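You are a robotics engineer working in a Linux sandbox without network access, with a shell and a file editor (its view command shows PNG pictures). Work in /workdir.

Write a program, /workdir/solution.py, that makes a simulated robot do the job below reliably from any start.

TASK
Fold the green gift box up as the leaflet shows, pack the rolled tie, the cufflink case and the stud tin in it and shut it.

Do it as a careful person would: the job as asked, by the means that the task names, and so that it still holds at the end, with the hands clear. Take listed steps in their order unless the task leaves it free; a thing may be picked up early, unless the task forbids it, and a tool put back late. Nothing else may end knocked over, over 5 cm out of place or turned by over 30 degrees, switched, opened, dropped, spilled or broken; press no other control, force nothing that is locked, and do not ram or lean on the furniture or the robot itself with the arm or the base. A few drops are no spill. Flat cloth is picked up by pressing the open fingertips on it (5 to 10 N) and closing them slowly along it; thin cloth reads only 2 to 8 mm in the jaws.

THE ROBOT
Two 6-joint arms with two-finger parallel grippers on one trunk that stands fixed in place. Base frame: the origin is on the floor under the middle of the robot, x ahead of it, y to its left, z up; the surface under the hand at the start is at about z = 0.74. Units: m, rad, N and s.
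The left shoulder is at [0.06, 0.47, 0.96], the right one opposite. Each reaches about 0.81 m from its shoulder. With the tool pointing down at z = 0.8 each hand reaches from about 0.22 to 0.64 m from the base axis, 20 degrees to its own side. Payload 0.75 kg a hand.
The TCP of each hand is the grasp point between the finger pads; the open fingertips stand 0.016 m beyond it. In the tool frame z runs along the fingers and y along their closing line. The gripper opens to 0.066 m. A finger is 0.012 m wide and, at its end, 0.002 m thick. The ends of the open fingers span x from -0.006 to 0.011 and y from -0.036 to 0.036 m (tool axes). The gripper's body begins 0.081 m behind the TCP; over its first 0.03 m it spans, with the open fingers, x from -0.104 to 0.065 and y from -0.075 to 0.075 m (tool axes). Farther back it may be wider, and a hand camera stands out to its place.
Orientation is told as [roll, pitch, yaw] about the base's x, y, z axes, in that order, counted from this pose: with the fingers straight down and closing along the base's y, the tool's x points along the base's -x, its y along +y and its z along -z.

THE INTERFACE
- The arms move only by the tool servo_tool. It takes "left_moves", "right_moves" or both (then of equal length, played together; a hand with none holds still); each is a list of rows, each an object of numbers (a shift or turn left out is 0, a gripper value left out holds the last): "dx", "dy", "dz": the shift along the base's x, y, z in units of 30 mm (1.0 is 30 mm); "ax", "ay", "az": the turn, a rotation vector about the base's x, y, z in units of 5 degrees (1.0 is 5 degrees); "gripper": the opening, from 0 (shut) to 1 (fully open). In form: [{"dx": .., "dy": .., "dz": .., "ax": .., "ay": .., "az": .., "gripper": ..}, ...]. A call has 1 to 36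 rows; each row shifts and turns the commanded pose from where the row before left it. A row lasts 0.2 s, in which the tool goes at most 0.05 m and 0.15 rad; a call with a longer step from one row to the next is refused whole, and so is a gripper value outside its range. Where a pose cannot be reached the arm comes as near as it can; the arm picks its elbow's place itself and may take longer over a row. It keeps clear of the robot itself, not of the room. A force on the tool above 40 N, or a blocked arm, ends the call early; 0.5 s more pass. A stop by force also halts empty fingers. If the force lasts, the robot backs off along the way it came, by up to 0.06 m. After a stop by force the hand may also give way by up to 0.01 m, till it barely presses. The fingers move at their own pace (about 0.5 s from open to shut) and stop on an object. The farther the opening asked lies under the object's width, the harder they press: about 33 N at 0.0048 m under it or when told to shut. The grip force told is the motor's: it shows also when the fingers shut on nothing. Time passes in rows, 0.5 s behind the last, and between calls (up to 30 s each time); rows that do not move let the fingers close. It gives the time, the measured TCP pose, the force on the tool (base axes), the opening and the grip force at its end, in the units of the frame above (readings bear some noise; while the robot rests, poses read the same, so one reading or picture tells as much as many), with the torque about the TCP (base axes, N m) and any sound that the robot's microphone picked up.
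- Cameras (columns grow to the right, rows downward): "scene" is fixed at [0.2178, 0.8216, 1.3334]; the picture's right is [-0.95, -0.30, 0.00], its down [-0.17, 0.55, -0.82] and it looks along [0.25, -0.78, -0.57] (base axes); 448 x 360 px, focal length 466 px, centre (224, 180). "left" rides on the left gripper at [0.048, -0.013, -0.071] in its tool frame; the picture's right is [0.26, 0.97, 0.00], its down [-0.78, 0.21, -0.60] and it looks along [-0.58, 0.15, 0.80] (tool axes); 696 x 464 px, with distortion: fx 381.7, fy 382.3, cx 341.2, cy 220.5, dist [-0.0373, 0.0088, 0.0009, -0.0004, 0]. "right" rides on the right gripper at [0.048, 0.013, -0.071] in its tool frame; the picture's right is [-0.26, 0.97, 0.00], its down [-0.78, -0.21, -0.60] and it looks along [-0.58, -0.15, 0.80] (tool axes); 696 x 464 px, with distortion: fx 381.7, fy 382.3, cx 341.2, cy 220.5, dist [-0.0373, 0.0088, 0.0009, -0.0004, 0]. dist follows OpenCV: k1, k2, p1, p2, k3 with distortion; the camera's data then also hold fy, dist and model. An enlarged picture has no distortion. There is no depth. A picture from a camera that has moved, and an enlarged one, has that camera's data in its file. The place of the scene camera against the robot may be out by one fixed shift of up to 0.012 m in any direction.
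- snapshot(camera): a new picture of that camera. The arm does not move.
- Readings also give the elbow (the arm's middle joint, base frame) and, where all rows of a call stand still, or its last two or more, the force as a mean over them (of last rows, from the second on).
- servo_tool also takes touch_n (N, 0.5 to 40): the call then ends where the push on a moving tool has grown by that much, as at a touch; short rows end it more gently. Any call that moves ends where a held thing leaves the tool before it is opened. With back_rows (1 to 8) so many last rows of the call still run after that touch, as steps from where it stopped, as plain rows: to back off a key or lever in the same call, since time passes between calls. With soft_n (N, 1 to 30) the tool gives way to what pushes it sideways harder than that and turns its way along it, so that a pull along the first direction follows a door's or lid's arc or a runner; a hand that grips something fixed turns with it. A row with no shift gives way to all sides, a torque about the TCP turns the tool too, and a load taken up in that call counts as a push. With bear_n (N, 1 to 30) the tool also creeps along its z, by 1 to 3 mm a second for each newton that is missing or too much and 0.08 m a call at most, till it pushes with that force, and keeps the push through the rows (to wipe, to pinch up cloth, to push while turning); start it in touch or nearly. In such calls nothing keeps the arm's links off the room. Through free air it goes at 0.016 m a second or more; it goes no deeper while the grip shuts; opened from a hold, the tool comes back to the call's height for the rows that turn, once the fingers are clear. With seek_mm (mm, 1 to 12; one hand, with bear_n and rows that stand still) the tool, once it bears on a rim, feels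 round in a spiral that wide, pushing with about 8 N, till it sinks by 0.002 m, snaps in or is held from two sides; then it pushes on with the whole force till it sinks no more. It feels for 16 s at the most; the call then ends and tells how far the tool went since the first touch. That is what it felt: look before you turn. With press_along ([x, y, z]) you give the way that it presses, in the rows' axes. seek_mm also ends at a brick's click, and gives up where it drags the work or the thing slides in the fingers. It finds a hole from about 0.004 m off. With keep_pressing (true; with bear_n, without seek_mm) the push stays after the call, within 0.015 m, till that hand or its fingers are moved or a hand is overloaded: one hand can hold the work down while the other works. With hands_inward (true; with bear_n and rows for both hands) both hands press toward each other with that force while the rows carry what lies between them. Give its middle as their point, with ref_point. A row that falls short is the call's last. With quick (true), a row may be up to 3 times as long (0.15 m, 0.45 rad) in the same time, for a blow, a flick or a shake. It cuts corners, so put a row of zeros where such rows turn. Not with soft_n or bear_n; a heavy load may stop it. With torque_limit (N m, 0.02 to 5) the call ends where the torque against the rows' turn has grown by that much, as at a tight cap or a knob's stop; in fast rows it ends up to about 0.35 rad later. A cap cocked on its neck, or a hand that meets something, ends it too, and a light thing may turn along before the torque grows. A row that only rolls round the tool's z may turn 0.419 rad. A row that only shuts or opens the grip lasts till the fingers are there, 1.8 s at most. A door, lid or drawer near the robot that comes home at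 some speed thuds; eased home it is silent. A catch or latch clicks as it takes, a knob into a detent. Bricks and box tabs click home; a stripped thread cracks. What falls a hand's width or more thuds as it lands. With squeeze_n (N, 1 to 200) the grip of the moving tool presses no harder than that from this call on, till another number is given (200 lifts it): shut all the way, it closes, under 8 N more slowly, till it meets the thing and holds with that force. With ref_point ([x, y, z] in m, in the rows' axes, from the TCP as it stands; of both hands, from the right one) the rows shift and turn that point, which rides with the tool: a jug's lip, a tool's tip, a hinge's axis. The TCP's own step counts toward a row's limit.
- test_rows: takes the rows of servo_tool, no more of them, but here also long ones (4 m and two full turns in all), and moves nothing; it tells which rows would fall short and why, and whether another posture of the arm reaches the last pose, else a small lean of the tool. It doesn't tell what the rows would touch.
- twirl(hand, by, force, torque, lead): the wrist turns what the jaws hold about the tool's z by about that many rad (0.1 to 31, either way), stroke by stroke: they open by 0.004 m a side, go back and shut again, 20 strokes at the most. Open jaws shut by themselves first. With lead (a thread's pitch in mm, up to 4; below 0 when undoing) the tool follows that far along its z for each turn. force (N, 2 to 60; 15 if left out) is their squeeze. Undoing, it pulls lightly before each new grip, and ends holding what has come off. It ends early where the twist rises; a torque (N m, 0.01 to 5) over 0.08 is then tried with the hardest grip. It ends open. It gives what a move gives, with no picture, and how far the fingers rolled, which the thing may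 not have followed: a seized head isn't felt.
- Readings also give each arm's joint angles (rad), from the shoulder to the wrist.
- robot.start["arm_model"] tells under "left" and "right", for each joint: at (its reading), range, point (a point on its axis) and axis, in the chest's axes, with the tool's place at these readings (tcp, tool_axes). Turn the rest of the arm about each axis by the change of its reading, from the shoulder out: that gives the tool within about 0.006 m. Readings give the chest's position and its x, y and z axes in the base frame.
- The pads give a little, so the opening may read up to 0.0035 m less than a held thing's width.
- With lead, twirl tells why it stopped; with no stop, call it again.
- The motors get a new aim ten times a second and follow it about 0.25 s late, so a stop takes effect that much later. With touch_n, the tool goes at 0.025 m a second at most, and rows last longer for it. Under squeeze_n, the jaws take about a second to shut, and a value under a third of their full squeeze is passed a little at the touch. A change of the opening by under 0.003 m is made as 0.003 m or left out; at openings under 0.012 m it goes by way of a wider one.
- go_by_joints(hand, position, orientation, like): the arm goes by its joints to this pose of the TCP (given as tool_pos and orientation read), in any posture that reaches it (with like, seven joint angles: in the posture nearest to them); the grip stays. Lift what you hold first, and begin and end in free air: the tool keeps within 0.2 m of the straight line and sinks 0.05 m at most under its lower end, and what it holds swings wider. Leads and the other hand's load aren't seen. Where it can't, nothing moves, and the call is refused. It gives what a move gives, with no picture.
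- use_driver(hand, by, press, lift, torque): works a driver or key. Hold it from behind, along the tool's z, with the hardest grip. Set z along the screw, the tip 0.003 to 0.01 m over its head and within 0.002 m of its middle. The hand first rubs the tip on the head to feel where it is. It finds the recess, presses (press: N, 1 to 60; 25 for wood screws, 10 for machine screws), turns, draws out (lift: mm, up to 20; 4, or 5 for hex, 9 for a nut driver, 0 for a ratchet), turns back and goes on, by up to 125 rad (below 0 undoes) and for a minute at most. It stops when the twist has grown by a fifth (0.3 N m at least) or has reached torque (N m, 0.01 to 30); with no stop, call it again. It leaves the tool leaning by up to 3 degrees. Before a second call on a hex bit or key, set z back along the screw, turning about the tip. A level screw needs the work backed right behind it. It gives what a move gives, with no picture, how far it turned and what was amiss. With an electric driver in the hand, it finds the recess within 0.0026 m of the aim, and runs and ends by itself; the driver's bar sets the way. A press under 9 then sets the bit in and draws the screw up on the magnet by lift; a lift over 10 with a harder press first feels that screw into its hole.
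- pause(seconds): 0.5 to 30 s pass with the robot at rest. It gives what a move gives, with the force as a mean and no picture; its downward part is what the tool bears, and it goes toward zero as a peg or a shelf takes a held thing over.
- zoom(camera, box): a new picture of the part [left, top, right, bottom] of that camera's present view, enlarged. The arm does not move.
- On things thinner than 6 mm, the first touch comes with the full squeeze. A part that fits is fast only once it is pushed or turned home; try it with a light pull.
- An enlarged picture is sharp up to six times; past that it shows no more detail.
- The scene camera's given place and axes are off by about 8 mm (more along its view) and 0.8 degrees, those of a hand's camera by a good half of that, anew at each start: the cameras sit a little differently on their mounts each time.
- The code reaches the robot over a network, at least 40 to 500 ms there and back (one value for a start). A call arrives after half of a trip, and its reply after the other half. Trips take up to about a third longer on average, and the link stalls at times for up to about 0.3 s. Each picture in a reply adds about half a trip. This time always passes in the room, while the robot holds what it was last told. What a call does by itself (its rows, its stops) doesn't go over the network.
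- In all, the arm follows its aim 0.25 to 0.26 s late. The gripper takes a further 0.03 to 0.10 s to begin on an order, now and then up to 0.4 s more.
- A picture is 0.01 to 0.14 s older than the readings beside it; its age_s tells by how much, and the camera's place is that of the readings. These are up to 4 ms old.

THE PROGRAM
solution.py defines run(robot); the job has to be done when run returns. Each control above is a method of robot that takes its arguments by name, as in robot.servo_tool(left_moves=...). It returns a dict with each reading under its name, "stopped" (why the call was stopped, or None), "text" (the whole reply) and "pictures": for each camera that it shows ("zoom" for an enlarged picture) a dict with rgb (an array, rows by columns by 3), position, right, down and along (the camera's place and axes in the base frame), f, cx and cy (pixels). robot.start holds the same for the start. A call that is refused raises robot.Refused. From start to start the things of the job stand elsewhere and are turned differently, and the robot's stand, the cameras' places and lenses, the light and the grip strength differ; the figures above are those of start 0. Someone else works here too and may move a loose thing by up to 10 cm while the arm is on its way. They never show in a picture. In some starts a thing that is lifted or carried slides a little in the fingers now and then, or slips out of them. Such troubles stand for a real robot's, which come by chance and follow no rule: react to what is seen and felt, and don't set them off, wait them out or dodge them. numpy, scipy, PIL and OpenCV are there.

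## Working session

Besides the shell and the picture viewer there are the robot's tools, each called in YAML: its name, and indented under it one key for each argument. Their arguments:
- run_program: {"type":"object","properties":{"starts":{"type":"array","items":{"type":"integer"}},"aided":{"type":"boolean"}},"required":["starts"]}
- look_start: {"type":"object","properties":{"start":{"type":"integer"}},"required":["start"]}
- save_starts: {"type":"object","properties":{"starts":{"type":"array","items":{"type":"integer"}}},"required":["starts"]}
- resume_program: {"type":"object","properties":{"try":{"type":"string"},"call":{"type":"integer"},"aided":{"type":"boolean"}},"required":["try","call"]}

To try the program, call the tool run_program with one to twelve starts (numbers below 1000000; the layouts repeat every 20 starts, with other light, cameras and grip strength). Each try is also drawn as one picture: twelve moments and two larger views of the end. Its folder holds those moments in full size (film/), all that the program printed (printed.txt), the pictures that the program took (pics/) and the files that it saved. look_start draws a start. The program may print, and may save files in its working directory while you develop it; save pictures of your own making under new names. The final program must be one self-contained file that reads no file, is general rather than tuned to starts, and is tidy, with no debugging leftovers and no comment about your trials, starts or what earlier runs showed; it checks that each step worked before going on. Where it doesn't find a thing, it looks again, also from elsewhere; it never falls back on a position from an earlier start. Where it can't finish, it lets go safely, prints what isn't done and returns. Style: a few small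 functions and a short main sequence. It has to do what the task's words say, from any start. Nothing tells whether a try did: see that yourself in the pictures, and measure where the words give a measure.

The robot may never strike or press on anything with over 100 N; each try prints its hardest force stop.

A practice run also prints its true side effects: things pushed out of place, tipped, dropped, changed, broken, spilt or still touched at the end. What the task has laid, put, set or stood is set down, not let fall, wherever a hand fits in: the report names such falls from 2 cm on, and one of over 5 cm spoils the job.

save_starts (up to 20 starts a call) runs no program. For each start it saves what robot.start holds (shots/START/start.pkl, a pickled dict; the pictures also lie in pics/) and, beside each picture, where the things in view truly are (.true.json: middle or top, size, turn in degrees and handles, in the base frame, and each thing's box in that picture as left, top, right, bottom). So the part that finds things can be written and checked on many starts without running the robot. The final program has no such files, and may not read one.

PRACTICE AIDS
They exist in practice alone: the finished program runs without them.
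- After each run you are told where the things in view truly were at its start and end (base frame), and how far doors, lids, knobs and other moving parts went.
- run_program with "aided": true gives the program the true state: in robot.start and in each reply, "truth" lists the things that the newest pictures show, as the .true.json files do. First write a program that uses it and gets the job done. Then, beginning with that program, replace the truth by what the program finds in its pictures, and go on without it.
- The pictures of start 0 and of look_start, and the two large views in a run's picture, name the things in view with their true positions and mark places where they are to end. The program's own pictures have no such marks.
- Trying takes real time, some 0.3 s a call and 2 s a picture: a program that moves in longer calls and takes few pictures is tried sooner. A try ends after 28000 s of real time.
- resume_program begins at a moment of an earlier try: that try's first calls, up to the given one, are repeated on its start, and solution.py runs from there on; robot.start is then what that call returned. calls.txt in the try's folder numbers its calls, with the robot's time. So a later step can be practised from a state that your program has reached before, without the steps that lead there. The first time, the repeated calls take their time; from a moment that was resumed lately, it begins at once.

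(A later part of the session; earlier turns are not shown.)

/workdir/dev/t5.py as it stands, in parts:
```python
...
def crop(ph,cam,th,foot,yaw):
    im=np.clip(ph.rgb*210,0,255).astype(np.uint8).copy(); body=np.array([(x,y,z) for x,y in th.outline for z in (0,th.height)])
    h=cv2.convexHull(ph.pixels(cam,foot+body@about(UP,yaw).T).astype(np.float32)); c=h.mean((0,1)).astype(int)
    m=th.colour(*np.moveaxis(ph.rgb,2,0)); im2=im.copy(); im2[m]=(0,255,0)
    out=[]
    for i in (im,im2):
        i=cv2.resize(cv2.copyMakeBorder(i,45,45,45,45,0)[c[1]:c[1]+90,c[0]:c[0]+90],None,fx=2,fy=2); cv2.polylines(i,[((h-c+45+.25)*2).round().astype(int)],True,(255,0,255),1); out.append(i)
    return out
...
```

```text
truly, at the start (base frame, m): green gift box middle [0.305, 0.193, 0.741], turned 1.0 degrees; rolled tie middle [0.569, -0.054, 0.757], turned -89.0 degrees; green gift box inside top [0.305, 0.195, 0.743], turned 1.0 degrees; cufflink case middle [0.326, -0.167, 0.753], turned 67.0 degrees; stud tin middle [0.325, -0.07, 0.751], turned 80.0 degrees; green gift box right side middle [0.421, 0.194, 0.741], turned to 0.0 degrees (shut 90.0, open 0.0); green gift box right front ear middle [0.422, 0.087, 0.741], turned to -0.0 degrees (shut 90.0, open 0.0); green gift box right back ear middle [0.419, 0.3, 0.741], turned to 0.0 degrees (shut 90.0, open 0.0); green gift box front wall middle [0.306, 0.087, 0.741], turned to -0.0 degrees (shut 90.0, open 0.0); box leaflet middle [0.602, 0.266, 0.873], turned -87.0 degrees; green gift box back wall middle [0.304, 0.299, 0.741], turned to -0.0 degrees (shut 90.0, open 0.0); green gift box wall top middle [0.307, 0.06, 0.741], turned to -0.0 degrees (shut 90.0, open 0.0); green gift box inner wall middle [0.307, 0.033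, 0.741], turned to 0.0 degrees (shut 90.0, open 0.0); green gift box left side middle [0.189, 0.192, 0.741], turned to 0.0 degrees (shut 90.0, open 0.0); green gift box left front ear middle [0.191, 0.084, 0.741], turned to -0.0 degrees (shut 90.0, open 0.0); green gift box left back ear middle [0.188, 0.297, 0.741], turned to 0.0 degrees (shut 90.0, open 0.0)
truly, at the end (base frame, m): green gift box middle [0.35, -0.024, 0.741], turned -1.0 degrees; green gift box inside top [0.35, -0.022, 0.743], turned -1.0 degrees; green gift box wall top middle [0.348, -0.103, 0.79], turned to 86.3 degrees (shut 90.0, open 0.0); green gift box front wall middle [0.348, -0.106, 0.766], turned to 89.4 degrees (shut 90.0, open 0.0); green gift box inner wall middle [0.348, -0.099, 0.766], turned to 92.8 degrees (shut 90.0, open 0.0); green gift box lid flap middle [0.348, -0.094, 0.765], turned to 85.4 degrees (shut 90.0, open 0.0); green gift box lid middle [0.35, -0.017, 0.787], turned to 94.3 degrees (shut 90.0, open 0.0); green gift box left lid wing middle [0.264, -0.018, 0.769], turned to 92.3 degrees (shut 90.0, open 0.0); green gift box left side middle [0.258, -0.022, 0.766], turned to 89.9 degrees (shut 90.0, open 0.0); green gift box right lid wing middle [0.435, -0.022, 0.769], turned to 94.5 degrees (shut 90.0, open 0.0); green gift box left back ear middle [0.287, 0.056, 0.765], turned to 89.5 degrees (shut 90.0, open 0.0); green gift box right side middle [0.441, -0.026, 0.766], turned to 89.5 degrees (shut 90.0, open 0.0); box leaflet middle [0.605, 0.266, 0.873], turned -86.0 degrees; green gift box back wall middle [0.352, 0.059, 0.766], turned to 87.5 degrees (shut 90.0, open 0.0)
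truly, parts that move: green gift box right side turns from 90 (shut) to 0 (open) degrees: 0 at the start, 0 to 148.9 on the way, 89.5 at the end; green gift box right front ear turns from 90 (shut) to 0 (open) degrees: -0 at the start, -33.7 to 151.5 on the way, 89.6 at the end; green gift box right back ear turns from 90 (shut) to 0 (open) degrees: 0 at the start, -33.7 to 172 on the way, 89.4 at the end; green gift box front wall turns from 90 (shut) to 0 (open) degrees: -0 at the start, -1.3 to 90.5 on the way, 89.4 at the end; green gift box back wall turns from 90 (shut) to 0 (open) degrees: -0 at the start, -2.3 to 90.7 on the way, 87.5 at the end; green gift box wall top turns from 90 (shut) to 0 (open) degrees: -0 at the start, -0.3 to 97.7 on the way, 86.3 at the end; green gift box inner wall turns from 90 (shut) to 0 (open) degrees: 0 at the start, -0.4 to 109.9 on the way, 92.8 at the end; green gift box left side turns from 90 (shut) to 0 (open) degrees: 0 at the start, 0 to 149.2 on the way, 89.9 at the end
set the rolled tie aside: the jaws missed the rolled tie

start 104: the program ran to its end; ended at 1355 s after 647 calls; force stops 0; side effects: none; picture: runs/085_start104/film.png
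truly, at the start (base frame, m): green gift box middle [0.435, 0.035, 0.741], turned 5.0 degrees; rolled tie middle [0.623, -0.142, 0.757], turned -28.0 degrees; green gift box inside top [0.435, 0.036, 0.743], turned 5.0 degrees; cufflink case middle [0.601, -0.234, 0.753], turned 42.0 degrees; stud tin middle [0.435, -0.218, 0.751], turned -61.0 degrees; green gift box left side middle [0.32, 0.024, 0.741], turned to 0.0 degrees (shut 90.0, open 0.0); green gift box left back ear middle [0.31, 0.128, 0.741], turned to 0.0 degrees (shut 90.0, open 0.0); green gift box back wall middle [0.425, 0.14, 0.741], turned to -0.0 degrees (shut 90.0, open 0.0); green gift box left front ear middle [0.33, -0.083, 0.741], turned to -0.0 degrees (shut 90.0, open 0.0); green gift box front wall middle [0.445, -0.071, 0.741], turned to -0.0 degrees (shut 90.0, open 0.0); green gift box wall top middle [0.448, -0.098, 0.741], turned to -0.0 degrees (shut 90.0, open 0.0); green gift box left lid wing middle [0.31, 0.233, 0.741], turned to 0.0 degrees (shut 90.0, open 0.0); green gift box lid middle [0.415, 0.24, 0.741], turned to 0.0 degrees (shut 90.0, open 0.0); green gift box right side middle [0.55, 0.046, 0.741], turned to 0.0 degrees (shut 90.0, open 0.0); green gift box inner wall middle [0.45, -0.125, 0.741], turned to 0.0 degrees (shut 90.0, open 0.0); green gift box right back ear middle [0.54, 0.15, 0.741], turned to 0.0 degrees (shut 90.0, open 0.0)
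truly, at the end (base frame, m): green gift box middle [0.344, 0.008, 0.742], turned 0.0 degrees; rolled tie middle [0.515, -0.294, 0.757], turned -57.0 degrees; green gift box inside top [0.344, 0.01, 0.743], turned 0.0 degrees; cufflink case middle [0.379, -0.291, 0.753], turned -1.0 degrees; stud tin middle [0.458, -0.294, 0.751], turned -91.0 degrees; green gift box lid flap middle [0.346, 0.311, 0.742], turned to 0.1 degrees (shut 90.0, open 0.0); green gift box left lid wing middle [0.24, 0.219, 0.742], turned to 1.2 degrees (shut 90.0, open 0.0); green gift box lid middle [0.345, 0.215, 0.741], turned to 0.0 degrees (shut 90.0, open 0.0); green gift box right lid wing middle [0.451, 0.217, 0.742], turned to 0.1 degrees (shut 90.0, open 0.0); green gift box wall top middle [0.343, -0.118, 0.752], turned to 131.5 degrees (shut 90.0, open 0.0); green gift box left back ear middle [0.272, 0.091, 0.772], turned to 80.9 degrees (shut 90.0, open 0.0); green gift box back wall middle [0.345, 0.114, 0.742], turned to -0.0 degrees (shut 90.0, open 0.0); green gift box left front ear middle [0.272, -0.076, 0.773], turned to 77.1 degrees (shut 90.0, open 0.0); green gift box right back ear middle [0.418, 0.093, 0.772], turned to 75.0 degrees (shut 90.0, open 0.0); green gift box front wall middle [0.343, -0.097, 0.746], turned to 10.3 degrees (shut 90.0, open 0.0); green gift box inner wall middle [0.343, -0.092, 0.749], turned to 50.2 degrees (shut 90.0, open 0.0)
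truly, parts that move: green gift box left side turns from 90 (shut) to 0 (open) degrees: 0 at the start, 0 to 152.7 on the way, 73.5 at the end; green gift box left back ear turns from 90 (shut) to 0 (open) degrees: 0 at the start, -47.5 to 153.3 on the way, 80.9 at the end; green gift box back wall turns from 90 (shut) to 0 (open) degrees: -0 at the start, -3.2 to 8.8 on the way, -0 at the end; green gift box left front ear turns from 90 (shut) to 0 (open) degrees: -0 at the start, -47.6 to 156.5 on the way, 77.1 at the end; green gift box front wall turns from 90 (shut) to 0 (open) degrees: -0 at the start, -1.3 to 89.9 on the way, 10.3 at the end; green gift box wall top turns from 90 (shut) to 0 (open) degrees: -0 at the start, -0.2 to 143.9 on the way, 131.5 at the end; green gift box left lid wing turns from 90 (shut) to 0 (open) degrees: 0 at the start, 0 to 1.4 on the way, 1.2 at the end; green gift box lid turns from 90 (shut) to 0 (open) degrees: 0 at the start, -0.3 to 2.6 on the way, 0 at the end
The job is not finished: could not lock the inner wall

start 105: the program ran to its end; ended at 2146 s after 944 calls; force stops 0; side effects: none; picture: runs/085_start105/film.png
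truly, at the start (base frame, m): green gift box middle [0.307, 0.114, 0.741], turned 0.0 degrees; rolled tie middle [0.408, -0.127, 0.757], turned -167.0 degrees; green gift box inside top [0.307, 0.115, 0.743], turned 0.0 degrees; cufflink case middle [0.324, -0.125, 0.753], turned 33.0 degrees; stud tin middle [0.499, 0.069, 0.751], turned -75.0 degrees; green gift box inner wall middle [0.309, -0.047, 0.741], turned to 0.0 degrees (shut 90.0, open 0.0); green gift box wall top middle [0.309, -0.02, 0.741], turned to -0.0 degrees (shut 90.0, open 0.0); green gift box front wall middle [0.308, 0.008, 0.741], turned to -0.0 degrees (shut 90.0, open 0.0); green gift box left side middle [0.192, 0.113, 0.741], turned to 0.0 degrees (shut 90.0, open 0.0); green gift box left front ear middle [0.193, 0.005, 0.741], turned to -0.0 degrees (shut 90.0, open 0.0); green gift box back wall middle [0.307, 0.219, 0.741], turned to -0.0 degrees (shut 90.0, open 0.0); green gift box left back ear middle [0.191, 0.218, 0.741], turned to 0.0 degrees (shut 90.0, open 0.0); green gift box right front ear middle [0.424, 0.007, 0.741], turned to -0.0 degrees (shut 90.0, open 0.0); green gift box right side middle [0.423, 0.115, 0.741], turned to 0.0 degrees (shut 90.0, open 0.0); green gift box right back ear middle [0.422, 0.22, 0.741], turned to 0.0 degrees (shut 90.0, open 0.0); green gift box lid middle [0.306, 0.32, 0.741], turned to 0.0 degrees (shut 90.0, open 0.0)
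truly, at the end (base frame, m): green gift box middle [0.352, -0.028, 0.741], turned -1.0 degrees; green gift box inside top [0.352, -0.026, 0.743], turned -1.0 degrees; green gift box wall top middle [0.351, -0.106, 0.79], turned to 84.9 degrees (shut 90.0, open 0.0); green gift box inner wall middle [0.351, -0.102, 0.766], turned to 94.2 degrees (shut 90.0, open 0.0); green gift box front wall middle [0.351, -0.109, 0.766], turned to 89.4 degrees (shut 90.0, open 0.0); green gift box lid middle [0.352, -0.021, 0.787], turned to 94.5 degrees (shut 90.0, open 0.0); green gift box lid flap middle [0.351, -0.098, 0.764], turned to 85.2 degrees (shut 90.0, open 0.0); green gift box left lid wing middle [0.266, -0.021, 0.768], turned to 92.8 degrees (shut 90.0, open 0.0); green gift box left side middle [0.261, -0.026, 0.766], turned to 89.9 degrees (shut 90.0, open 0.0); green gift box left back ear middle [0.289, 0.052, 0.766], turned to 89.5 degrees (shut 90.0, open 0.0); green gift box right lid wing middle [0.438, -0.025, 0.768], turned to 94.7 degrees (shut 90.0, open 0.0); green gift box right side middle [0.444, -0.029, 0.766], turned to 89.5 degrees (shut 90.0, open 0.0); green gift box back wall middle [0.354, 0.055, 0.766], turned to 87.5 degrees (shut 90.0, open 0.0); box leaflet middle [0.676, 0.154, 0.873], turned -99.0 degrees
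truly, parts that move: green gift box inner wall turns from 90 (shut) to 0 (open) degrees: 0 at the start, -0.9 to 103.8 on the way, 94.2 at the end; green gift box wall top turns from 90 (shut) to 0 (open) degrees: -0 at the start, -0.6 to 96.5 on the way, 84.9 at the end; green gift box front wall turns from 90 (shut) to 0 (open) degrees: -0 at the start, -0.8 to 90.5 on the way, 89.4 at the end; green gift box left side turns from 90 (shut) to 0 (open) degrees: 0 at the start, 0 to 151.4 on the way, 89.9 at the end; green gift box left front ear turns from 90 (shut) to 0 (open) degrees: -0 at the start, -43.2 to 153.5 on the way, 89.6 at the end; green gift box back wall turns from 90 (shut) to 0 (open) degrees: -0 at the start, -3.8 to 90.7 on the way, 87.5 at the end; green gift box left back ear turns from 90 (shut) to 0 (open) degrees: 0 at the start, -43.2 to 172 on the way, 89.5 at the end; green gift box right front ear turns from 90 (shut) to 0 (open) degrees: -0 at the start, -36.6 to 157.4 on the way, 89.6 at the end

start 106: the program ran to its end; ended at 1985 s after 915 calls; force stops 0; side effects: none; picture: runs/085_start106/film.png
truly, at the start (base frame, m): green gift box middle [0.473, 0.121, 0.741], turned -1.0 degrees; rolled tie middle [0.324, -0.147, 0.757], turned -1.0 degrees; green gift box inside top [0.473, 0.123, 0.743], turned -1.0 degrees; cufflink case middle [0.642, -0.108, 0.753], turned 80.0 degrees; stud tin middle [0.308, -0.042, 0.751], turned 98.0 degrees; green gift box left back ear middle [0.359, 0.228, 0.741], turned to 0.0 degrees (shut 90.0, open 0.0); green gift box left side middle [0.357, 0.123, 0.741], turned to 0.0 degrees (shut 90.0, open 0.0); green gift box back wall middle [0.474, 0.227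, 0.741], turned to -0.0 degrees (shut 90.0, open 0.0); green gift box left lid wing middle [0.37, 0.332, 0.741], turned to 0.0 degrees (shut 90.0, open 0.0); green gift box lid middle [0.476, 0.328, 0.741], turned to 0.0 degrees (shut 90.0, open 0.0); green gift box left front ear middle [0.356, 0.016, 0.741], turned to -0.0 degrees (shut 90.0, open 0.0); green gift box front wall middle [0.471, 0.016, 0.741], turned to -0.0 degrees (shut 90.0, open 0.0); green gift box right back ear middle [0.59, 0.225, 0.741], turned to 0.0 degrees (shut 90.0, open 0.0); green gift box lid flap middle [0.477, 0.424, 0.741], turned to 0.0 degrees (shut 90.0, open 0.0); green gift box right side middle [0.589, 0.12, 0.741], turned to 0.0 degrees (shut 90.0, open 0.0); green gift box wall top middle [0.471, -0.012, 0.741], turned to -0.0 degrees (shut 90.0, open 0.0)
truly, at the end (base frame, m): green gift box middle [0.344, -0.033, 0.741], turned -1.0 degrees; green gift box inside top [0.344, -0.031, 0.743], turned -1.0 degrees; green gift box wall top middle [0.343, -0.111, 0.79], turned to 84.9 degrees (shut 90.0, open 0.0); green gift box inner wall middle [0.343, -0.108, 0.766], turned to 94.2 degrees (shut 90.0, open 0.0); green gift box front wall middle [0.343, -0.115, 0.766], turned to 89.4 degrees (shut 90.0, open 0.0); green gift box lid middle [0.344, -0.026, 0.787], turned to 93.9 degrees (shut 90.0, open 0.0); green gift box lid flap middle [0.343, -0.103, 0.766], turned to 85.8 degrees (shut 90.0, open 0.0); green gift box left lid wing middle [0.257, -0.027, 0.769], turned to 91.7 degrees (shut 90.0, open 0.0); green gift box left side middle [0.253, -0.032, 0.766], turned to 90.7 degrees (shut 90.0, open 0.0); green gift box right lid wing middle [0.429, -0.03, 0.769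], turned to 94.8 degrees (shut 90.0, open 0.0); green gift box right side middle [0.435, -0.034, 0.766], turned to 89.6 degrees (shut 90.0, open 0.0); green gift box back wall middle [0.345, 0.05, 0.766], turned to 87.5 degrees (shut 90.0, open 0.0)
truly, parts that move: green gift box left back ear turns from 90 (shut) to 0 (open) degrees: 0 at the start, -42.6 to 172 on the way, 90.6 at the end; green gift box left side turns from 90 (shut) to 0 (open) degrees: 0 at the start, 0 to 151.5 on the way, 90.7 at the end; green gift box back wall turns from 90 (shut) to 0 (open) degrees: -0 at the start, -2 to 90.6 on the way, 87.5 at the end; green gift box left lid wing turns from 90 (shut) to 0 (open) degrees: 0 at the start, 0 to 172 on the way, 91.7 at the end; green gift box lid turns from 90 (shut) to 0 (open) degrees: 0 at the start, -1.2 to 93.9 on the way, 93.9 at the end; green gift box left front ear turns from 90 (shut) to 0 (open) degrees: -0 at the start, -42.7 to 156 on the way, 89.6 at the end; green gift box front wall turns from 90 (shut) to 0 (open) degrees: -0 at the start, -0 to 91.5 on the way, 89.4 at the end; green gift box right back ear turns from 90 (shut) to 0 (open) degrees: 0 at the start, -31.4 to 172 on the way, 90.1 at the end

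start 107: the program ran to its end; ended at 2361 s after 1049 calls; force stops 1, the hardest at 40 N; side effects: none; picture: runs/085_start107/film.png
truly, at the start (base frame, m): green gift box middle [0.313, 0.131, 0.741], turned 23.0 degrees; rolled tie middle [0.208, -0.159, 0.757], turned -130.0 degrees; green gift box inside top [0.312, 0.133, 0.743], turned 23.0 degrees; cufflink case middle [0.369, -0.104, 0.753], turned -70.0 degrees; stud tin middle [0.291, -0.112, 0.751], turned -68.0 degrees; green gift box right side middle [0.419, 0.177, 0.741], turned to 0.0 degrees (shut 90.0, open 0.0); green gift box right back ear middle [0.377, 0.274, 0.741], turned to 0.0 degrees (shut 90.0, open 0.0); green gift box back wall middle [0.271, 0.228, 0.741], turned to -0.0 degrees (shut 90.0, open 0.0); green gift box left front ear middle [0.249, -0.013, 0.741], turned to -0.0 degrees (shut 90.0, open 0.0); green gift box right front ear middle [0.461, 0.078, 0.741], turned to -0.0 degrees (shut 90.0, open 0.0); box leaflet middle [0.632, 0.147, 0.873], turned -97.0 degrees; green gift box front wall middle [0.355, 0.034, 0.741], turned to -0.0 degrees (shut 90.0, open 0.0); green gift box right lid wing middle [0.327, 0.365, 0.741], turned to 0.0 degrees (shut 90.0, open 0.0); green gift box inner wall middle [0.376, -0.016, 0.741], turned to 0.0 degrees (shut 90.0, open 0.0); green gift box wall top middle [0.366, 0.009, 0.741], turned to -0.0 degrees (shut 90.0, open 0.0); green gift box lid middle [0.231, 0.321, 0.741], turned to 0.0 degrees (shut 90.0, open 0.0)
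truly, at the end (base frame, m): green gift box middle [0.343, -0.028, 0.741], turned -1.0 degrees; green gift box inside top [0.343, -0.026, 0.743], turned -1.0 degrees; green gift box wall top middle [0.342, -0.107, 0.79], turned to 84.9 degrees (shut 90.0, open 0.0); green gift box front wall middle [0.342, -0.11, 0.766], turned to 89.4 degrees (shut 90.0, open 0.0); green gift box inner wall middle [0.342, -0.103, 0.766], turned to 94.2 degrees (shut 90.0, open 0.0); green gift box lid middle [0.343, -0.021, 0.787], turned to 94.2 degrees (shut 90.0, open 0.0); green gift box lid flap middle [0.342, -0.098, 0.765], turned to 85.5 degrees (shut 90.0, open 0.0); green gift box left lid wing middle [0.256, -0.022, 0.769], turned to 91.4 degrees (shut 90.0, open 0.0); green gift box left side middle [0.252, -0.027, 0.766], turned to 91.0 degrees (shut 90.0, open 0.0); green gift box right lid wing middle [0.428, -0.025, 0.769], turned to 95.2 degrees (shut 90.0, open 0.0); green gift box right side middle [0.434, -0.029, 0.766], turned to 90.1 degrees (shut 90.0, open 0.0); green gift box back wall middle [0.344, 0.055, 0.766], turned to 87.5 degrees (shut 90.0, open 0.0); box leaflet middle [0.632, 0.147, 0.873], turned -97.0 degrees
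truly, parts that move: green gift box right side turns from 90 (shut) to 0 (open) degrees: 0 at the start, 0 to 150.4 on the way, 90.1 at the end; green gift box right back ear turns from 90 (shut) to 0 (open) degrees: 0 at the start, -38.7 to 172 on the way, 89.4 at the end; green gift box back wall turns from 90 (shut) to 0 (open) degrees: -0 at the start, -2 to 90.7 on the way, 87.5 at the end; green gift box left front ear turns from 90 (shut) to 0 (open) degrees: -0 at the start, -43.7 to 154.3 on the way, 89.6 at the end; green gift box right front ear turns from 90 (shut) to 0 (open) degrees: -0 at the start, -38.7 to 153.2 on the way, 89.6 at the end; green gift box front wall turns from 90 (shut) to 0 (open) degrees: -0 at the start, -0.8 to 91.4 on the way, 89.4 at the end; green gift box right lid wing turns from 90 (shut) to 0 (open) degrees: 0 at the start, 0 to 172 on the way, 95.2 at the end; green gift box inner wall turns from 90 (shut) to 0 (open) degrees: 0 at the start, -0.3 to 104.9 on the way, 94.2 at the end
bring the box into place: stopped in row 16 (left hand): the force on the tool passed its limit at 40 N (the readings are from after the stop); the commanded pose is now the measured one
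pack the stud tin: the jaws missed the stud tin

start 108: the program ran to its end; ended at 2191 s after 1050 calls; force stops 0; side effects: none; picture: runs/085_start108/film.png
truly, at the start (base frame, m): green gift box middle [0.263, 0.197, 0.741], turned -16.0 degrees; rolled tie middle [0.433, -0.012, 0.757], turned 163.0 degrees; green gift box inside top [0.264, 0.199, 0.743], turned -16.0 degrees; cufflink case middle [0.282, -0.244, 0.753], turned 85.0 degrees; stud tin middle [0.274, -0.05, 0.751], turned -7.0 degrees; green gift box right back ear middle [0.404, 0.265, 0.741], turned to 0.0 degrees (shut 90.0, open 0.0); green gift box right side middle [0.374, 0.164, 0.741], turned to 0.0 degrees (shut 90.0, open 0.0); green gift box back wall middle [0.293, 0.299, 0.741], turned to -0.0 degrees (shut 90.0, open 0.0); green gift box right lid wing middle [0.424, 0.368, 0.741], turned to 0.0 degrees (shut 90.0, open 0.0); green gift box lid middle [0.322, 0.395, 0.741], turned to 0.0 degrees (shut 90.0, open 0.0); green gift box right front ear middle [0.344, 0.061, 0.741], turned to -0.0 degrees (shut 90.0, open 0.0); green gift box front wall middle [0.233, 0.096, 0.741], turned to -0.0 degrees (shut 90.0, open 0.0); green gift box left back ear middle [0.182, 0.331, 0.741], turned to 0.0 degrees (shut 90.0, open 0.0); green gift box left side middle [0.152, 0.23, 0.741], turned to 0.0 degrees (shut 90.0, open 0.0); green gift box inner wall middle [0.218, 0.044, 0.741], turned to 0.0 degrees (shut 90.0, open 0.0); green gift box wall top middle [0.226, 0.069, 0.741], turned to -0.0 degrees (shut 90.0, open 0.0)
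truly, at the end (base frame, m): green gift box middle [0.344, -0.025, 0.741], turned -1.0 degrees; green gift box inside top [0.344, -0.024, 0.743], turned -1.0 degrees; green gift box wall top middle [0.343, -0.104, 0.79], turned to 81.7 degrees (shut 90.0, open 0.0); green gift box inner wall middle [0.343, -0.1, 0.767], turned to 97.3 degrees (shut 90.0, open 0.0); green gift box front wall middle [0.343, -0.107, 0.766], turned to 89.5 degrees (shut 90.0, open 0.0); green gift box lid flap middle [0.343, -0.096, 0.765], turned to 85.4 degrees (shut 90.0, open 0.0); green gift box lid middle [0.344, -0.018, 0.787], turned to 94.4 degrees (shut 90.0, open 0.0); green gift box left lid wing middle [0.258, -0.02, 0.768], turned to 91.9 degrees (shut 90.0, open 0.0); green gift box left side middle [0.252, -0.024, 0.766], turned to 89.5 degrees (shut 90.0, open 0.0); green gift box right lid wing middle [0.43, -0.022, 0.768], turned to 94.1 degrees (shut 90.0, open 0.0); green gift box left back ear middle [0.28, 0.054, 0.766], turned to 89.5 degrees (shut 90.0, open 0.0); green gift box right side middle [0.436, -0.027, 0.766], turned to 89.7 degrees (shut 90.0, open 0.0); green gift box back wall middle [0.345, 0.057, 0.766], turned to 87.5 degrees (shut 90.0, open 0.0); box leaflet middle [0.673, 0.248, 0.873], turned -82.0 degrees
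truly, parts that move: green gift box right back ear turns from 90 (shut) to 0 (open) degrees: 0 at the start, -41.7 to 172 on the way, 89.4 at the end; green gift box right side turns from 90 (shut) to 0 (open) degrees: 0 at the start, 0 to 151.1 on the way, 89.7 at the end; green gift box back wall turns from 90 (shut) to 0 (open) degrees: -0 at the start, -2.1 to 90.7 on the way, 87.5 at the end; green gift box right lid wing turns from 90 (shut) to 0 (open) degrees: 0 at the start, 0 to 172 on the way, 94.1 at the end; green gift box lid turns from 90 (shut) to 0 (open) degrees: 0 at the start, -1.7 to 94.4 on the way, 94.4 at the end; green gift box right front ear turns from 90 (shut) to 0 (open) degrees: -0 at the start, -41.7 to 148.8 on the way, 89.6 at the end; green gift box front wall turns from 90 (shut) to 0 (open) degrees: -0 at the start, -1 to 90.8 on the way, 89.5 at the end; green gift box left back ear turns from 90 (shut) to 0 (open) degrees: 0 at the start, -38.3 to 172 on the way, 89.5 at the end
pack the cufflink case: the jaws missed the cufflink case

start 109: the program ran to its end; ended at 2088 s after 970 calls; force stops 0; side effects: none; picture: runs/085_start109/film.png
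truly, at the start (base frame, m): green gift box middle [0.46, 0.109, 0.741], turned -7.0 degrees; rolled tie middle [0.639, -0.177, 0.757], turned 177.0 degrees; green gift box inside top [0.46, 0.11, 0.743], turned -7.0 degrees; cufflink case middle [0.596, -0.091, 0.753], turned -97.0 degrees; stud tin middle [0.397, -0.125, 0.751], turned -120.0 degrees; green gift box left side middle [0.345, 0.123, 0.741], turned to 0.0 degrees (shut 90.0, open 0.0); green gift box left back ear middle [0.358, 0.227, 0.741], turned to 0.0 degrees (shut 90.0, open 0.0); green gift box back wall middle [0.472, 0.214, 0.741], turned to -0.0 degrees (shut 90.0, open 0.0); green gift box left front ear middle [0.332, 0.016, 0.741], turned to -0.0 degrees (shut 90.0, open 0.0); green gift box front wall middle [0.447, 0.004, 0.741], turned to -0.0 degrees (shut 90.0, open 0.0); green gift box left lid wing middle [0.38, 0.329, 0.741], turned to 0.0 degrees (shut 90.0, open 0.0); green gift box wall top middle [0.444, -0.023, 0.741], turned to -0.0 degrees (shut 90.0, open 0.0); green gift box lid middle [0.484, 0.314, 0.741], turned to 0.0 degrees (shut 90.0, open 0.0); green gift box inner wall middle [0.441, -0.05, 0.741], turned to 0.0 degrees (shut 90.0, open 0.0); green gift box right side middle [0.575, 0.095, 0.741], turned to 0.0 degrees (shut 90.0, open 0.0); green gift box right back ear middle [0.587, 0.199, 0.741], turned to 0.0 degrees (shut 90.0, open 0.0)
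truly, at the end (base frame, m): green gift box middle [0.342, -0.028, 0.741], turned -1.0 degrees; green gift box inside top [0.342, -0.026, 0.743], turned -1.0 degrees; green gift box wall top middle [0.34, -0.106, 0.79], turned to 81.9 degrees (shut 90.0, open 0.0); green gift box inner wall middle [0.341, -0.102, 0.767], turned to 97.2 degrees (shut 90.0, open 0.0); green gift box front wall middle [0.34, -0.109, 0.766], turned to 89.5 degrees (shut 90.0, open 0.0); green gift box lid middle [0.342, -0.021, 0.786], turned to 94.9 degrees (shut 90.0, open 0.0); green gift box lid flap middle [0.341, -0.098, 0.763], turned to 84.8 degrees (shut 90.0, open 0.0); green gift box left lid wing middle [0.256, -0.021, 0.768], turned to 91.1 degrees (shut 90.0, open 0.0); green gift box left side middle [0.251, -0.025, 0.766], turned to 90.7 degrees (shut 90.0, open 0.0); green gift box right lid wing middle [0.428, -0.025, 0.768], turned to 94.6 degrees (shut 90.0, open 0.0); green gift box left back ear middle [0.28, 0.052, 0.765], turned to 89.5 degrees (shut 90.0, open 0.0); green gift box right side middle [0.433, -0.03, 0.766], turned to 91.2 degrees (shut 90.0, open 0.0); green gift box back wall middle [0.344, 0.055, 0.766], turned to 87.5 degrees (shut 90.0, open 0.0); box leaflet middle [0.715, 0.285, 0.873], turned -92.0 degrees
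truly, parts that move: green gift box left side turns from 90 (shut) to 0 (open) degrees: 0 at the start, 0 to 150 on the way, 90.7 at the end; green gift box left back ear turns from 90 (shut) to 0 (open) degrees: 0 at the start, -37.5 to 172 on the way, 89.5 at the end; green gift box back wall turns from 90 (shut) to 0 (open) degrees: -0 at the start, -1.8 to 90.7 on the way, 87.5 at the end; green gift box left front ear turns from 90 (shut) to 0 (open) degrees: -0 at the start, -37.5 to 154.8 on the way, 89.6 at the end; green gift box front wall turns from 90 (shut) to 0 (open) degrees: -0 at the start, -0 to 90.1 on the way, 89.5 at the end; green gift box left lid wing turns from 90 (shut) to 0 (open) degrees: 0 at the start, 0 to 172 on the way, 91.1 at the end; green gift box wall top turns from 90 (shut) to 0 (open) degrees: -0 at the start, -1.1 to 92.1 on the way, 81.9 at the end; green gift box lid turns from 90 (shut) to 0 (open) degrees: 0 at the start, -1.2 to 94.9 on the way, 94.9 at the end

start 110: the program ran to its end; ended at 2433 s after 993 calls; force stops 0; side effects: none; picture: runs/085_start110/film.png
truly, at the start (base frame, m): green gift box middle [0.285, 0.053, 0.741], turned 15.0 degrees; rolled tie middle [0.419, -0.175, 0.757], turned 17.0 degrees; green gift box inside top [0.285, 0.054, 0.743], turned 15.0 degrees; cufflink case middle [0.298, -0.247, 0.753], turned -149.0 degrees; stud tin middle [0.474, -0.268, 0.751], turned -149.0 degrees; green gift box right side middle [0.397, 0.083, 0.741], turned to 0.0 degrees (shut 90.0, open 0.0); green gift box right front ear middle [0.424, -0.021, 0.741], turned to -0.0 degrees (shut 90.0, open 0.0); green gift box front wall middle [0.312, -0.049, 0.741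], turned to -0.0 degrees (shut 90.0, open 0.0); green gift box wall top middle [0.32, -0.076, 0.741], turned to -0.0 degrees (shut 90.0, open 0.0); green gift box inner wall middle [0.327, -0.102, 0.741], turned to 0.0 degrees (shut 90.0, open 0.0); green gift box right back ear middle [0.369, 0.184, 0.741], turned to 0.0 degrees (shut 90.0, open 0.0); green gift box back wall middle [0.258, 0.155, 0.741], turned to -0.0 degrees (shut 90.0, open 0.0); green gift box left side middle [0.173, 0.023, 0.741], turned to 0.0 degrees (shut 90.0, open 0.0); green gift box left front ear middle [0.201, -0.081, 0.741], turned to -0.0 degrees (shut 90.0, open 0.0); box leaflet middle [0.662, 0.074, 0.873], turned -104.0 degrees; green gift box right lid wing middle [0.333, 0.282, 0.741], turned to 0.0 degrees (shut 90.0, open 0.0)
truly, at the end (base frame, m): green gift box middle [0.343, -0.029, 0.741], turned 1.0 degrees; green gift box inside top [0.343, -0.028, 0.743], turned 1.0 degrees; green gift box wall top middle [0.345, -0.108, 0.79], turned to 85.4 degrees (shut 90.0, open 0.0); green gift box front wall middle [0.345, -0.111, 0.766], turned to 89.4 degrees (shut 90.0, open 0.0); green gift box inner wall middle [0.345, -0.104, 0.766], turned to 93.7 degrees (shut 90.0, open 0.0); green gift box lid flap middle [0.345, -0.099, 0.766], turned to 85.6 degrees (shut 90.0, open 0.0); green gift box lid middle [0.343, -0.022, 0.787], turned to 94.1 degrees (shut 90.0, open 0.0); green gift box left lid wing middle [0.257, -0.027, 0.769], turned to 92.5 degrees (shut 90.0, open 0.0); green gift box left side middle [0.252, -0.031, 0.766], turned to 89.8 degrees (shut 90.0, open 0.0); green gift box left back ear middle [0.277, 0.048, 0.766], turned to 89.4 degrees (shut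 90.0, open 0.0); green gift box right lid wing middle [0.428, -0.023, 0.769], turned to 95.6 degrees (shut 90.0, open 0.0); green gift box right side middle [0.435, -0.027, 0.766], turned to 90.3 degrees (shut 90.0, open 0.0); green gift box back wall middle [0.342, 0.053, 0.766], turned to 87.5 degrees (shut 90.0, open 0.0)
truly, parts that move: green gift box right side turns from 90 (shut) to 0 (open) degrees: 0 at the start, 0 to 149.9 on the way, 90.3 at the end; green gift box right front ear turns from 90 (shut) to 0 (open) degrees: -0 at the start, -36.9 to 153.5 on the way, 89.6 at the end; green gift box front wall turns from 90 (shut) to 0 (open) degrees: -0 at the start, -1 to 90.8 on the way, 89.4 at the end; green gift box wall top turns from 90 (shut) to 0 (open) degrees: -0 at the start, -0.7 to 96.5 on the way, 85.4 at the end; green gift box inner wall turns from 90 (shut) to 0 (open) degrees: 0 at the start, -1.1 to 104.9 on the way, 93.7 at the end; green gift box right back ear turns from 90 (shut) to 0 (open) degrees: 0 at the start, -36.8 to 172 on the way, 89.4 at the end; green gift box back wall turns from 90 (shut) to 0 (open) degrees: -0 at the start, -2.1 to 90.7 on the way, 87.5 at the end; green gift box left side turns from 90 (shut) to 0 (open) degrees: 0 at the start, 0 to 152.3 on the way, 89.8 at the end

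start 111: the program ran to its end; ended at 2439 s after 993 calls; force stops 1, the hardest at 40 N; side effects: none; picture: runs/085_start111/film.png
truly, at the start (base frame, m): green gift box middle [0.262, 0.065, 0.741], turned -1.0 degrees; rolled tie middle [0.438, -0.127, 0.757], turned 5.0 degrees; green gift box inside top [0.262, 0.067, 0.743], turned -1.0 degrees; cufflink case middle [0.336, -0.206, 0.753], turned -22.0 degrees; stud tin middle [0.425, -0.255, 0.751], turned 128.0 degrees; green gift box right side middle [0.377, 0.063, 0.741], turned to 0.0 degrees (shut 90.0, open 0.0); green gift box right back ear middle [0.379, 0.168, 0.741], turned to 0.0 degrees (shut 90.0, open 0.0); green gift box back wall middle [0.264, 0.171, 0.741], turned to -0.0 degrees (shut 90.0, open 0.0); green gift box right front ear middle [0.375, -0.044, 0.741], turned to -0.0 degrees (shut 90.0, open 0.0); green gift box front wall middle [0.26, -0.041, 0.741], turned to -0.0 degrees (shut 90.0, open 0.0); green gift box wall top middle [0.259, -0.068, 0.741], turned to -0.0 degrees (shut 90.0, open 0.0); green gift box right lid wing middle [0.371, 0.273, 0.741], turned to 0.0 degrees (shut 90.0, open 0.0); green gift box inner wall middle [0.259, -0.095, 0.741], turned to 0.0 degrees (shut 90.0, open 0.0); box leaflet middle [0.626, 0.1, 0.873], turned -102.0 degrees; green gift box lid middle [0.265, 0.271, 0.741], turned to 0.0 degrees (shut 90.0, open 0.0); green gift box left lid wing middle [0.16, 0.276, 0.741], turned to 0.0 degrees (shut 90.0, open 0.0)
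truly, at the end (base frame, m): green gift box middle [0.346, -0.026, 0.741], turned 0.0 degrees; green gift box inside top [0.346, -0.025, 0.743], turned 0.0 degrees; green gift box wall top middle [0.347, -0.105, 0.79], turned to 86.6 degrees (shut 90.0, open 0.0); green gift box front wall middle [0.347, -0.108, 0.766], turned to 89.4 degrees (shut 90.0, open 0.0); green gift box inner wall middle [0.347, -0.101, 0.766], turned to 92.5 degrees (shut 90.0, open 0.0); green gift box lid middle [0.346, -0.019, 0.786], turned to 94.8 degrees (shut 90.0, open 0.0); green gift box lid flap middle [0.347, -0.096, 0.764], turned to 84.9 degrees (shut 90.0, open 0.0); green gift box left lid wing middle [0.261, -0.022, 0.768], turned to 93.5 degrees (shut 90.0, open 0.0); green gift box left side middle [0.255, -0.027, 0.766], turned to 89.9 degrees (shut 90.0, open 0.0); green gift box right lid wing middle [0.431, -0.021, 0.768], turned to 96.3 degrees (shut 90.0, open 0.0); green gift box left back ear middle [0.281, 0.052, 0.766], turned to 89.4 degrees (shut 90.0, open 0.0); green gift box right side middle [0.438, -0.026, 0.766], turned to 90.3 degrees (shut 90.0, open 0.0); green gift box back wall middle [0.346, 0.056, 0.766], turned to 87.6 degrees (shut 90.0, open 0.0); box leaflet middle [0.63, 0.103, 0.873], turned -101.0 degrees
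truly, parts that move: green gift box right side turns from 90 (shut) to 0 (open) degrees: 0 at the start, 0 to 152.4 on the way, 90.3 at the end; green gift box right back ear turns from 90 (shut) to 0 (open) degrees: 0 at the start, -47 to 172 on the way, 89.4 at the end; green gift box back wall turns from 90 (shut) to 0 (open) degrees: -0 at the start, -2.1 to 90.7 on the way, 87.6 at the end; green gift box right front ear turns from 90 (shut) to 0 (open) degrees: -0 at the start, -47.1 to 154.9 on the way, 89.6 at the end; green gift box front wall turns from 90 (shut) to 0 (open) degrees: -0 at the start, -1.3 to 90.9 on the way, 89.4 at the end; green gift box wall top turns from 90 (shut) to 0 (open) degrees: -0 at the start, -0.2 to 97.3 on the way, 86.6 at the end; green gift box right lid wing turns from 90 (shut) to 0 (open) degrees: 0 at the start, 0 to 172 on the way, 96.3 at the end; green gift box inner wall turns from 90 (shut) to 0 (open) degrees: 0 at the start, 0 to 104.1 on the way, 92.5 at the end
set the rolled tie aside: the jaws missed the rolled tie
bring the box into place: stopped in row 14 (left hand): the force on the tool passed its limit at 40 N (the readings are from after the stop); the commanded pose is now the measured one
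```

```bash
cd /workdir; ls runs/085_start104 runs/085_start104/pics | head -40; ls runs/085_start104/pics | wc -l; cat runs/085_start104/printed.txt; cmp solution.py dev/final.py
```

```text
runs/085_start104:
calls.txt
film
film.png
pics
printed.txt
solution.py

runs/085_start104/pics:
000_left.json
000_left.png
000_right.json
000_right.png
000_scene.json
000_scene.png
006_left.json
006_left.png
010_left.json
010_left.png
015_left.json
015_left.png
019_left.json
019_left.png
022_left.json
022_left.png
026_left.json
026_left.png
031_right.json
031_right.png
035_right.json
035_right.png
039_right.json
039_right.png
043_right.json
043_right.png
046_right.json
046_right.png
050_right.json
050_right.png
055_right.json
126
The job is not finished: could not lock the inner wall
```

View /workdir/runs/085_start104/film.png

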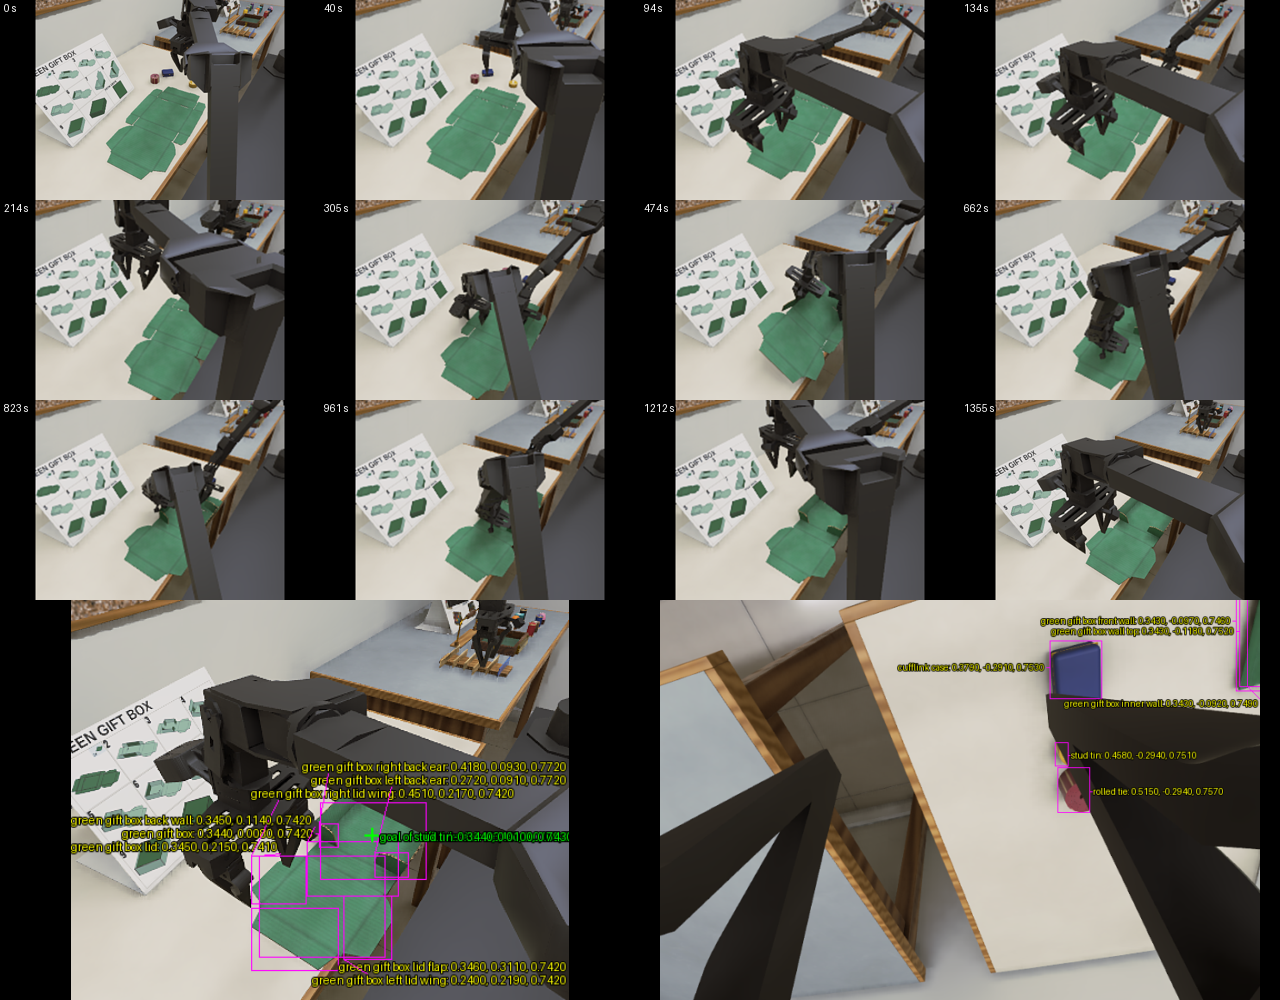

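```bash
cd /workdir; cat > dev/ends.py <<'E'
"""ends.py NNN: per start, the last close picture of the open box and the last look"""
import sys,glob,re
from PIL import Image, ImageDraw
ds=sorted(glob.glob(f'/workdir/runs/{sys.argv[1]}_start*')); W,H=348,232; cols=4
im=Image.new('RGB',(W*cols,H*((len(ds)*2+cols-1)//cols)))
for i,d in enumerate(ds):
    ps=sorted(glob.glob(d+'/pics/*.png'),key=lambda p:int(re.findall(r'(\d+)_',p.split('/')[-1])[0]))
    sides=[p.split('_')[-1][0] for p in ps]
    k=max([j for j in range(1,len(ps)-1) if sides[j]=='r' and sides[j-1]=='r'])
    for j,p in enumerate((ps[k],ps[-1])):
        t=Image.open(p).resize((W,H)); ImageDraw.Draw(t).text((4,4),d[-3:]+' '+p.split('/')[-1],fill='yellow'); n=2*i+j; im.paste(t,(n%cols*W,n//cols*H))
im.save('/tmp/ends.png')
E
python3 dev/ends.py 085; ls runs/085_start104/pics/*.png | tail -22 | xargs -n1 basename | tr '\n' ' '; sed -n '1,3p;520,530p' runs/085_start104/calls.txt | cut -c1-200
```

```text
353_left.png 355_right.png 375_left.png 377_right.png 390_left.png 392_right.png 411_left.png 413_right.png 432_left.png 434_right.png 455_left.png 457_right.png 477_left.png 479_right.png 499_left.png 501_right.png 565_left.png 567_right.png 631_left.png 633_right.png 697_left.png 699_right.png 1 6.7 s servo_tool
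2 11.1 s servo_tool
3 11.9 s servo_tool
520 1098.9 s servo_tool
521 1101.1 s servo_tool
522 1103.0 s servo_tool
523 1104.2 s servo_tool
524 1105.6 s servo_tool
525 1107.7 s servo_tool
526 1108.9 s servo_tool
527 1110.3 s servo_tool
528 1111.8 s servo_tool
529 1113.5 s servo_tool
530 1114.5 s servo_tool
```

View /tmp/ends.png

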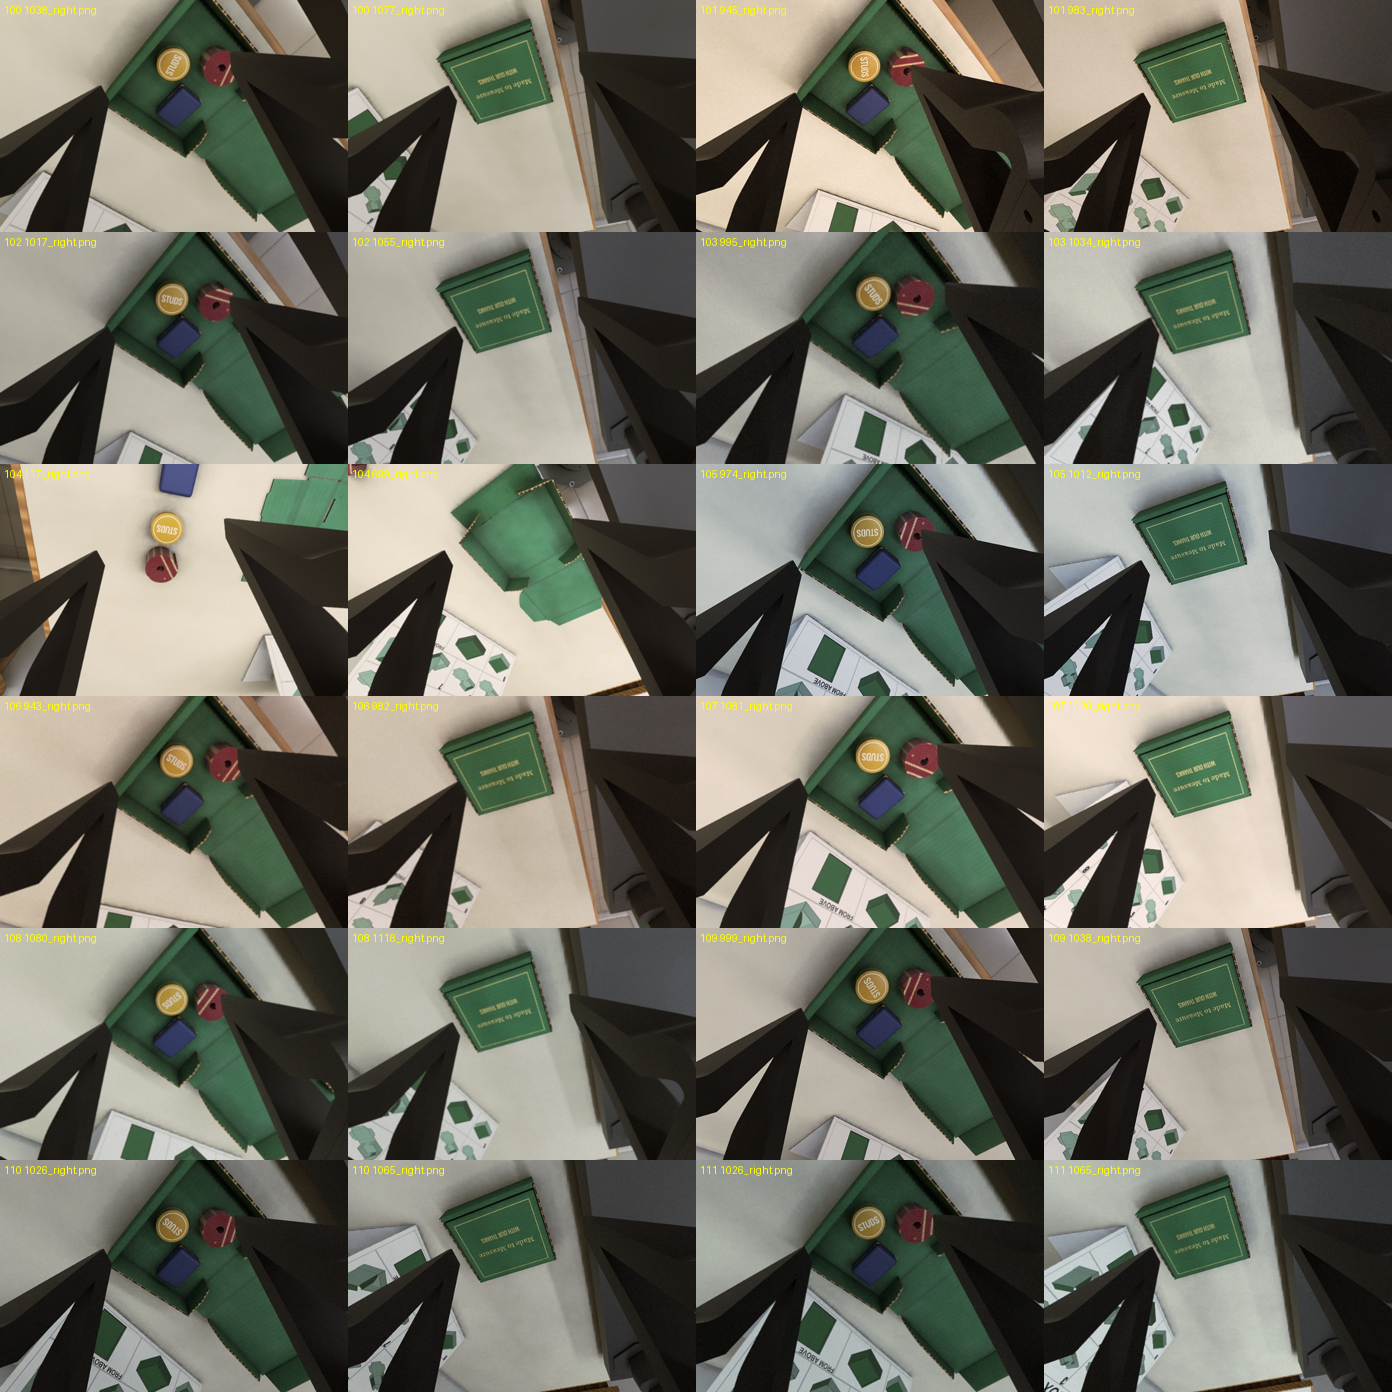

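```bash
cd /workdir; python3 - <<'E'
from PIL import Image, ImageDraw
d='runs/085_start104/pics/'
ps=['455_left','457_right','477_left','479_right','499_left','501_right','565_left','567_right','631_left','633_right']
im=Image.new('RGB',(4*420,3*360))
for i,p in enumerate(ps):
    t=Image.open(d+p+'.png'); t=t.crop((150,0,570,360)); ImageDraw.Draw(t).text((4,4),p,fill='red'); im.paste(t,(i%4*420,i//4*360))
im.save('/tmp/a.png')
E
grep -n -A4 "^lock_front" runs/084_start59/out.txt | head -20; grep -B3 -A8 "^break_top" runs/084_start60/out.txt | cut -c1-220
```

```text
51:lock_front  t=1001
52-  .. call 512 right  heard: click, click
53-    look 0.85 [524] err [-4.5  0.4 -0.1] | [347.   2.   0.] s-=89 s+=89 fe-=90 fe+=90 be-=81 be+=75 F=89 T=85 I=94 w-=1 | T~81 I~99
54-fold_back  t=1093
55-press_ear back ear+ t=1093
lever front t=895
    look 0.91 [461] err [ 0.5 -0.1 -0.4] | [346.   4.   3.] s-=79 s+=81 fe-=80 fe+=80 be-=77 be+=80 F=7 w-=1 | 
    look 0.89 [482] err [ 0.8  0.2 -0. ] | [345.   6.   3.] s-=78 s+=78 fe-=81 fe+=80 be-=77 be+=80 F=44 T=1 I=1 w-=1 | 
break_top  t=992
    look 0.90 [503] err [0.7 0.1 0.1] | [345.   6.   3.] s-=78 s+=78 fe-=81 fe+=80 be-=77 be+=80 F=23 T=39 I=1 w-=1 | T~41
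lock_front  t=1041
  .. call 541 right  heard: click, click
    look 0.88 [553] err [ 0.6  0.4 -0.5] | [342.   6.   4.] s-=89 s+=89 fe-=90 fe+=90 be-=77 be+=80 F=89 T=89 I=90 w-=1 | fe+~76 T~81 I~99
fold_back  t=1140
press_ear back ear+ t=1140
slide (338, -25, 0) t=1140
    look 0.84 [565] err [ 0.3  0.4 -0.2] | [343. -24.   0.] s-=89 s+=89 fe-=90 fe+=90 be-=77 be+=80 F=89 T=88 I=91 w-=1 | T~80 I~99
```

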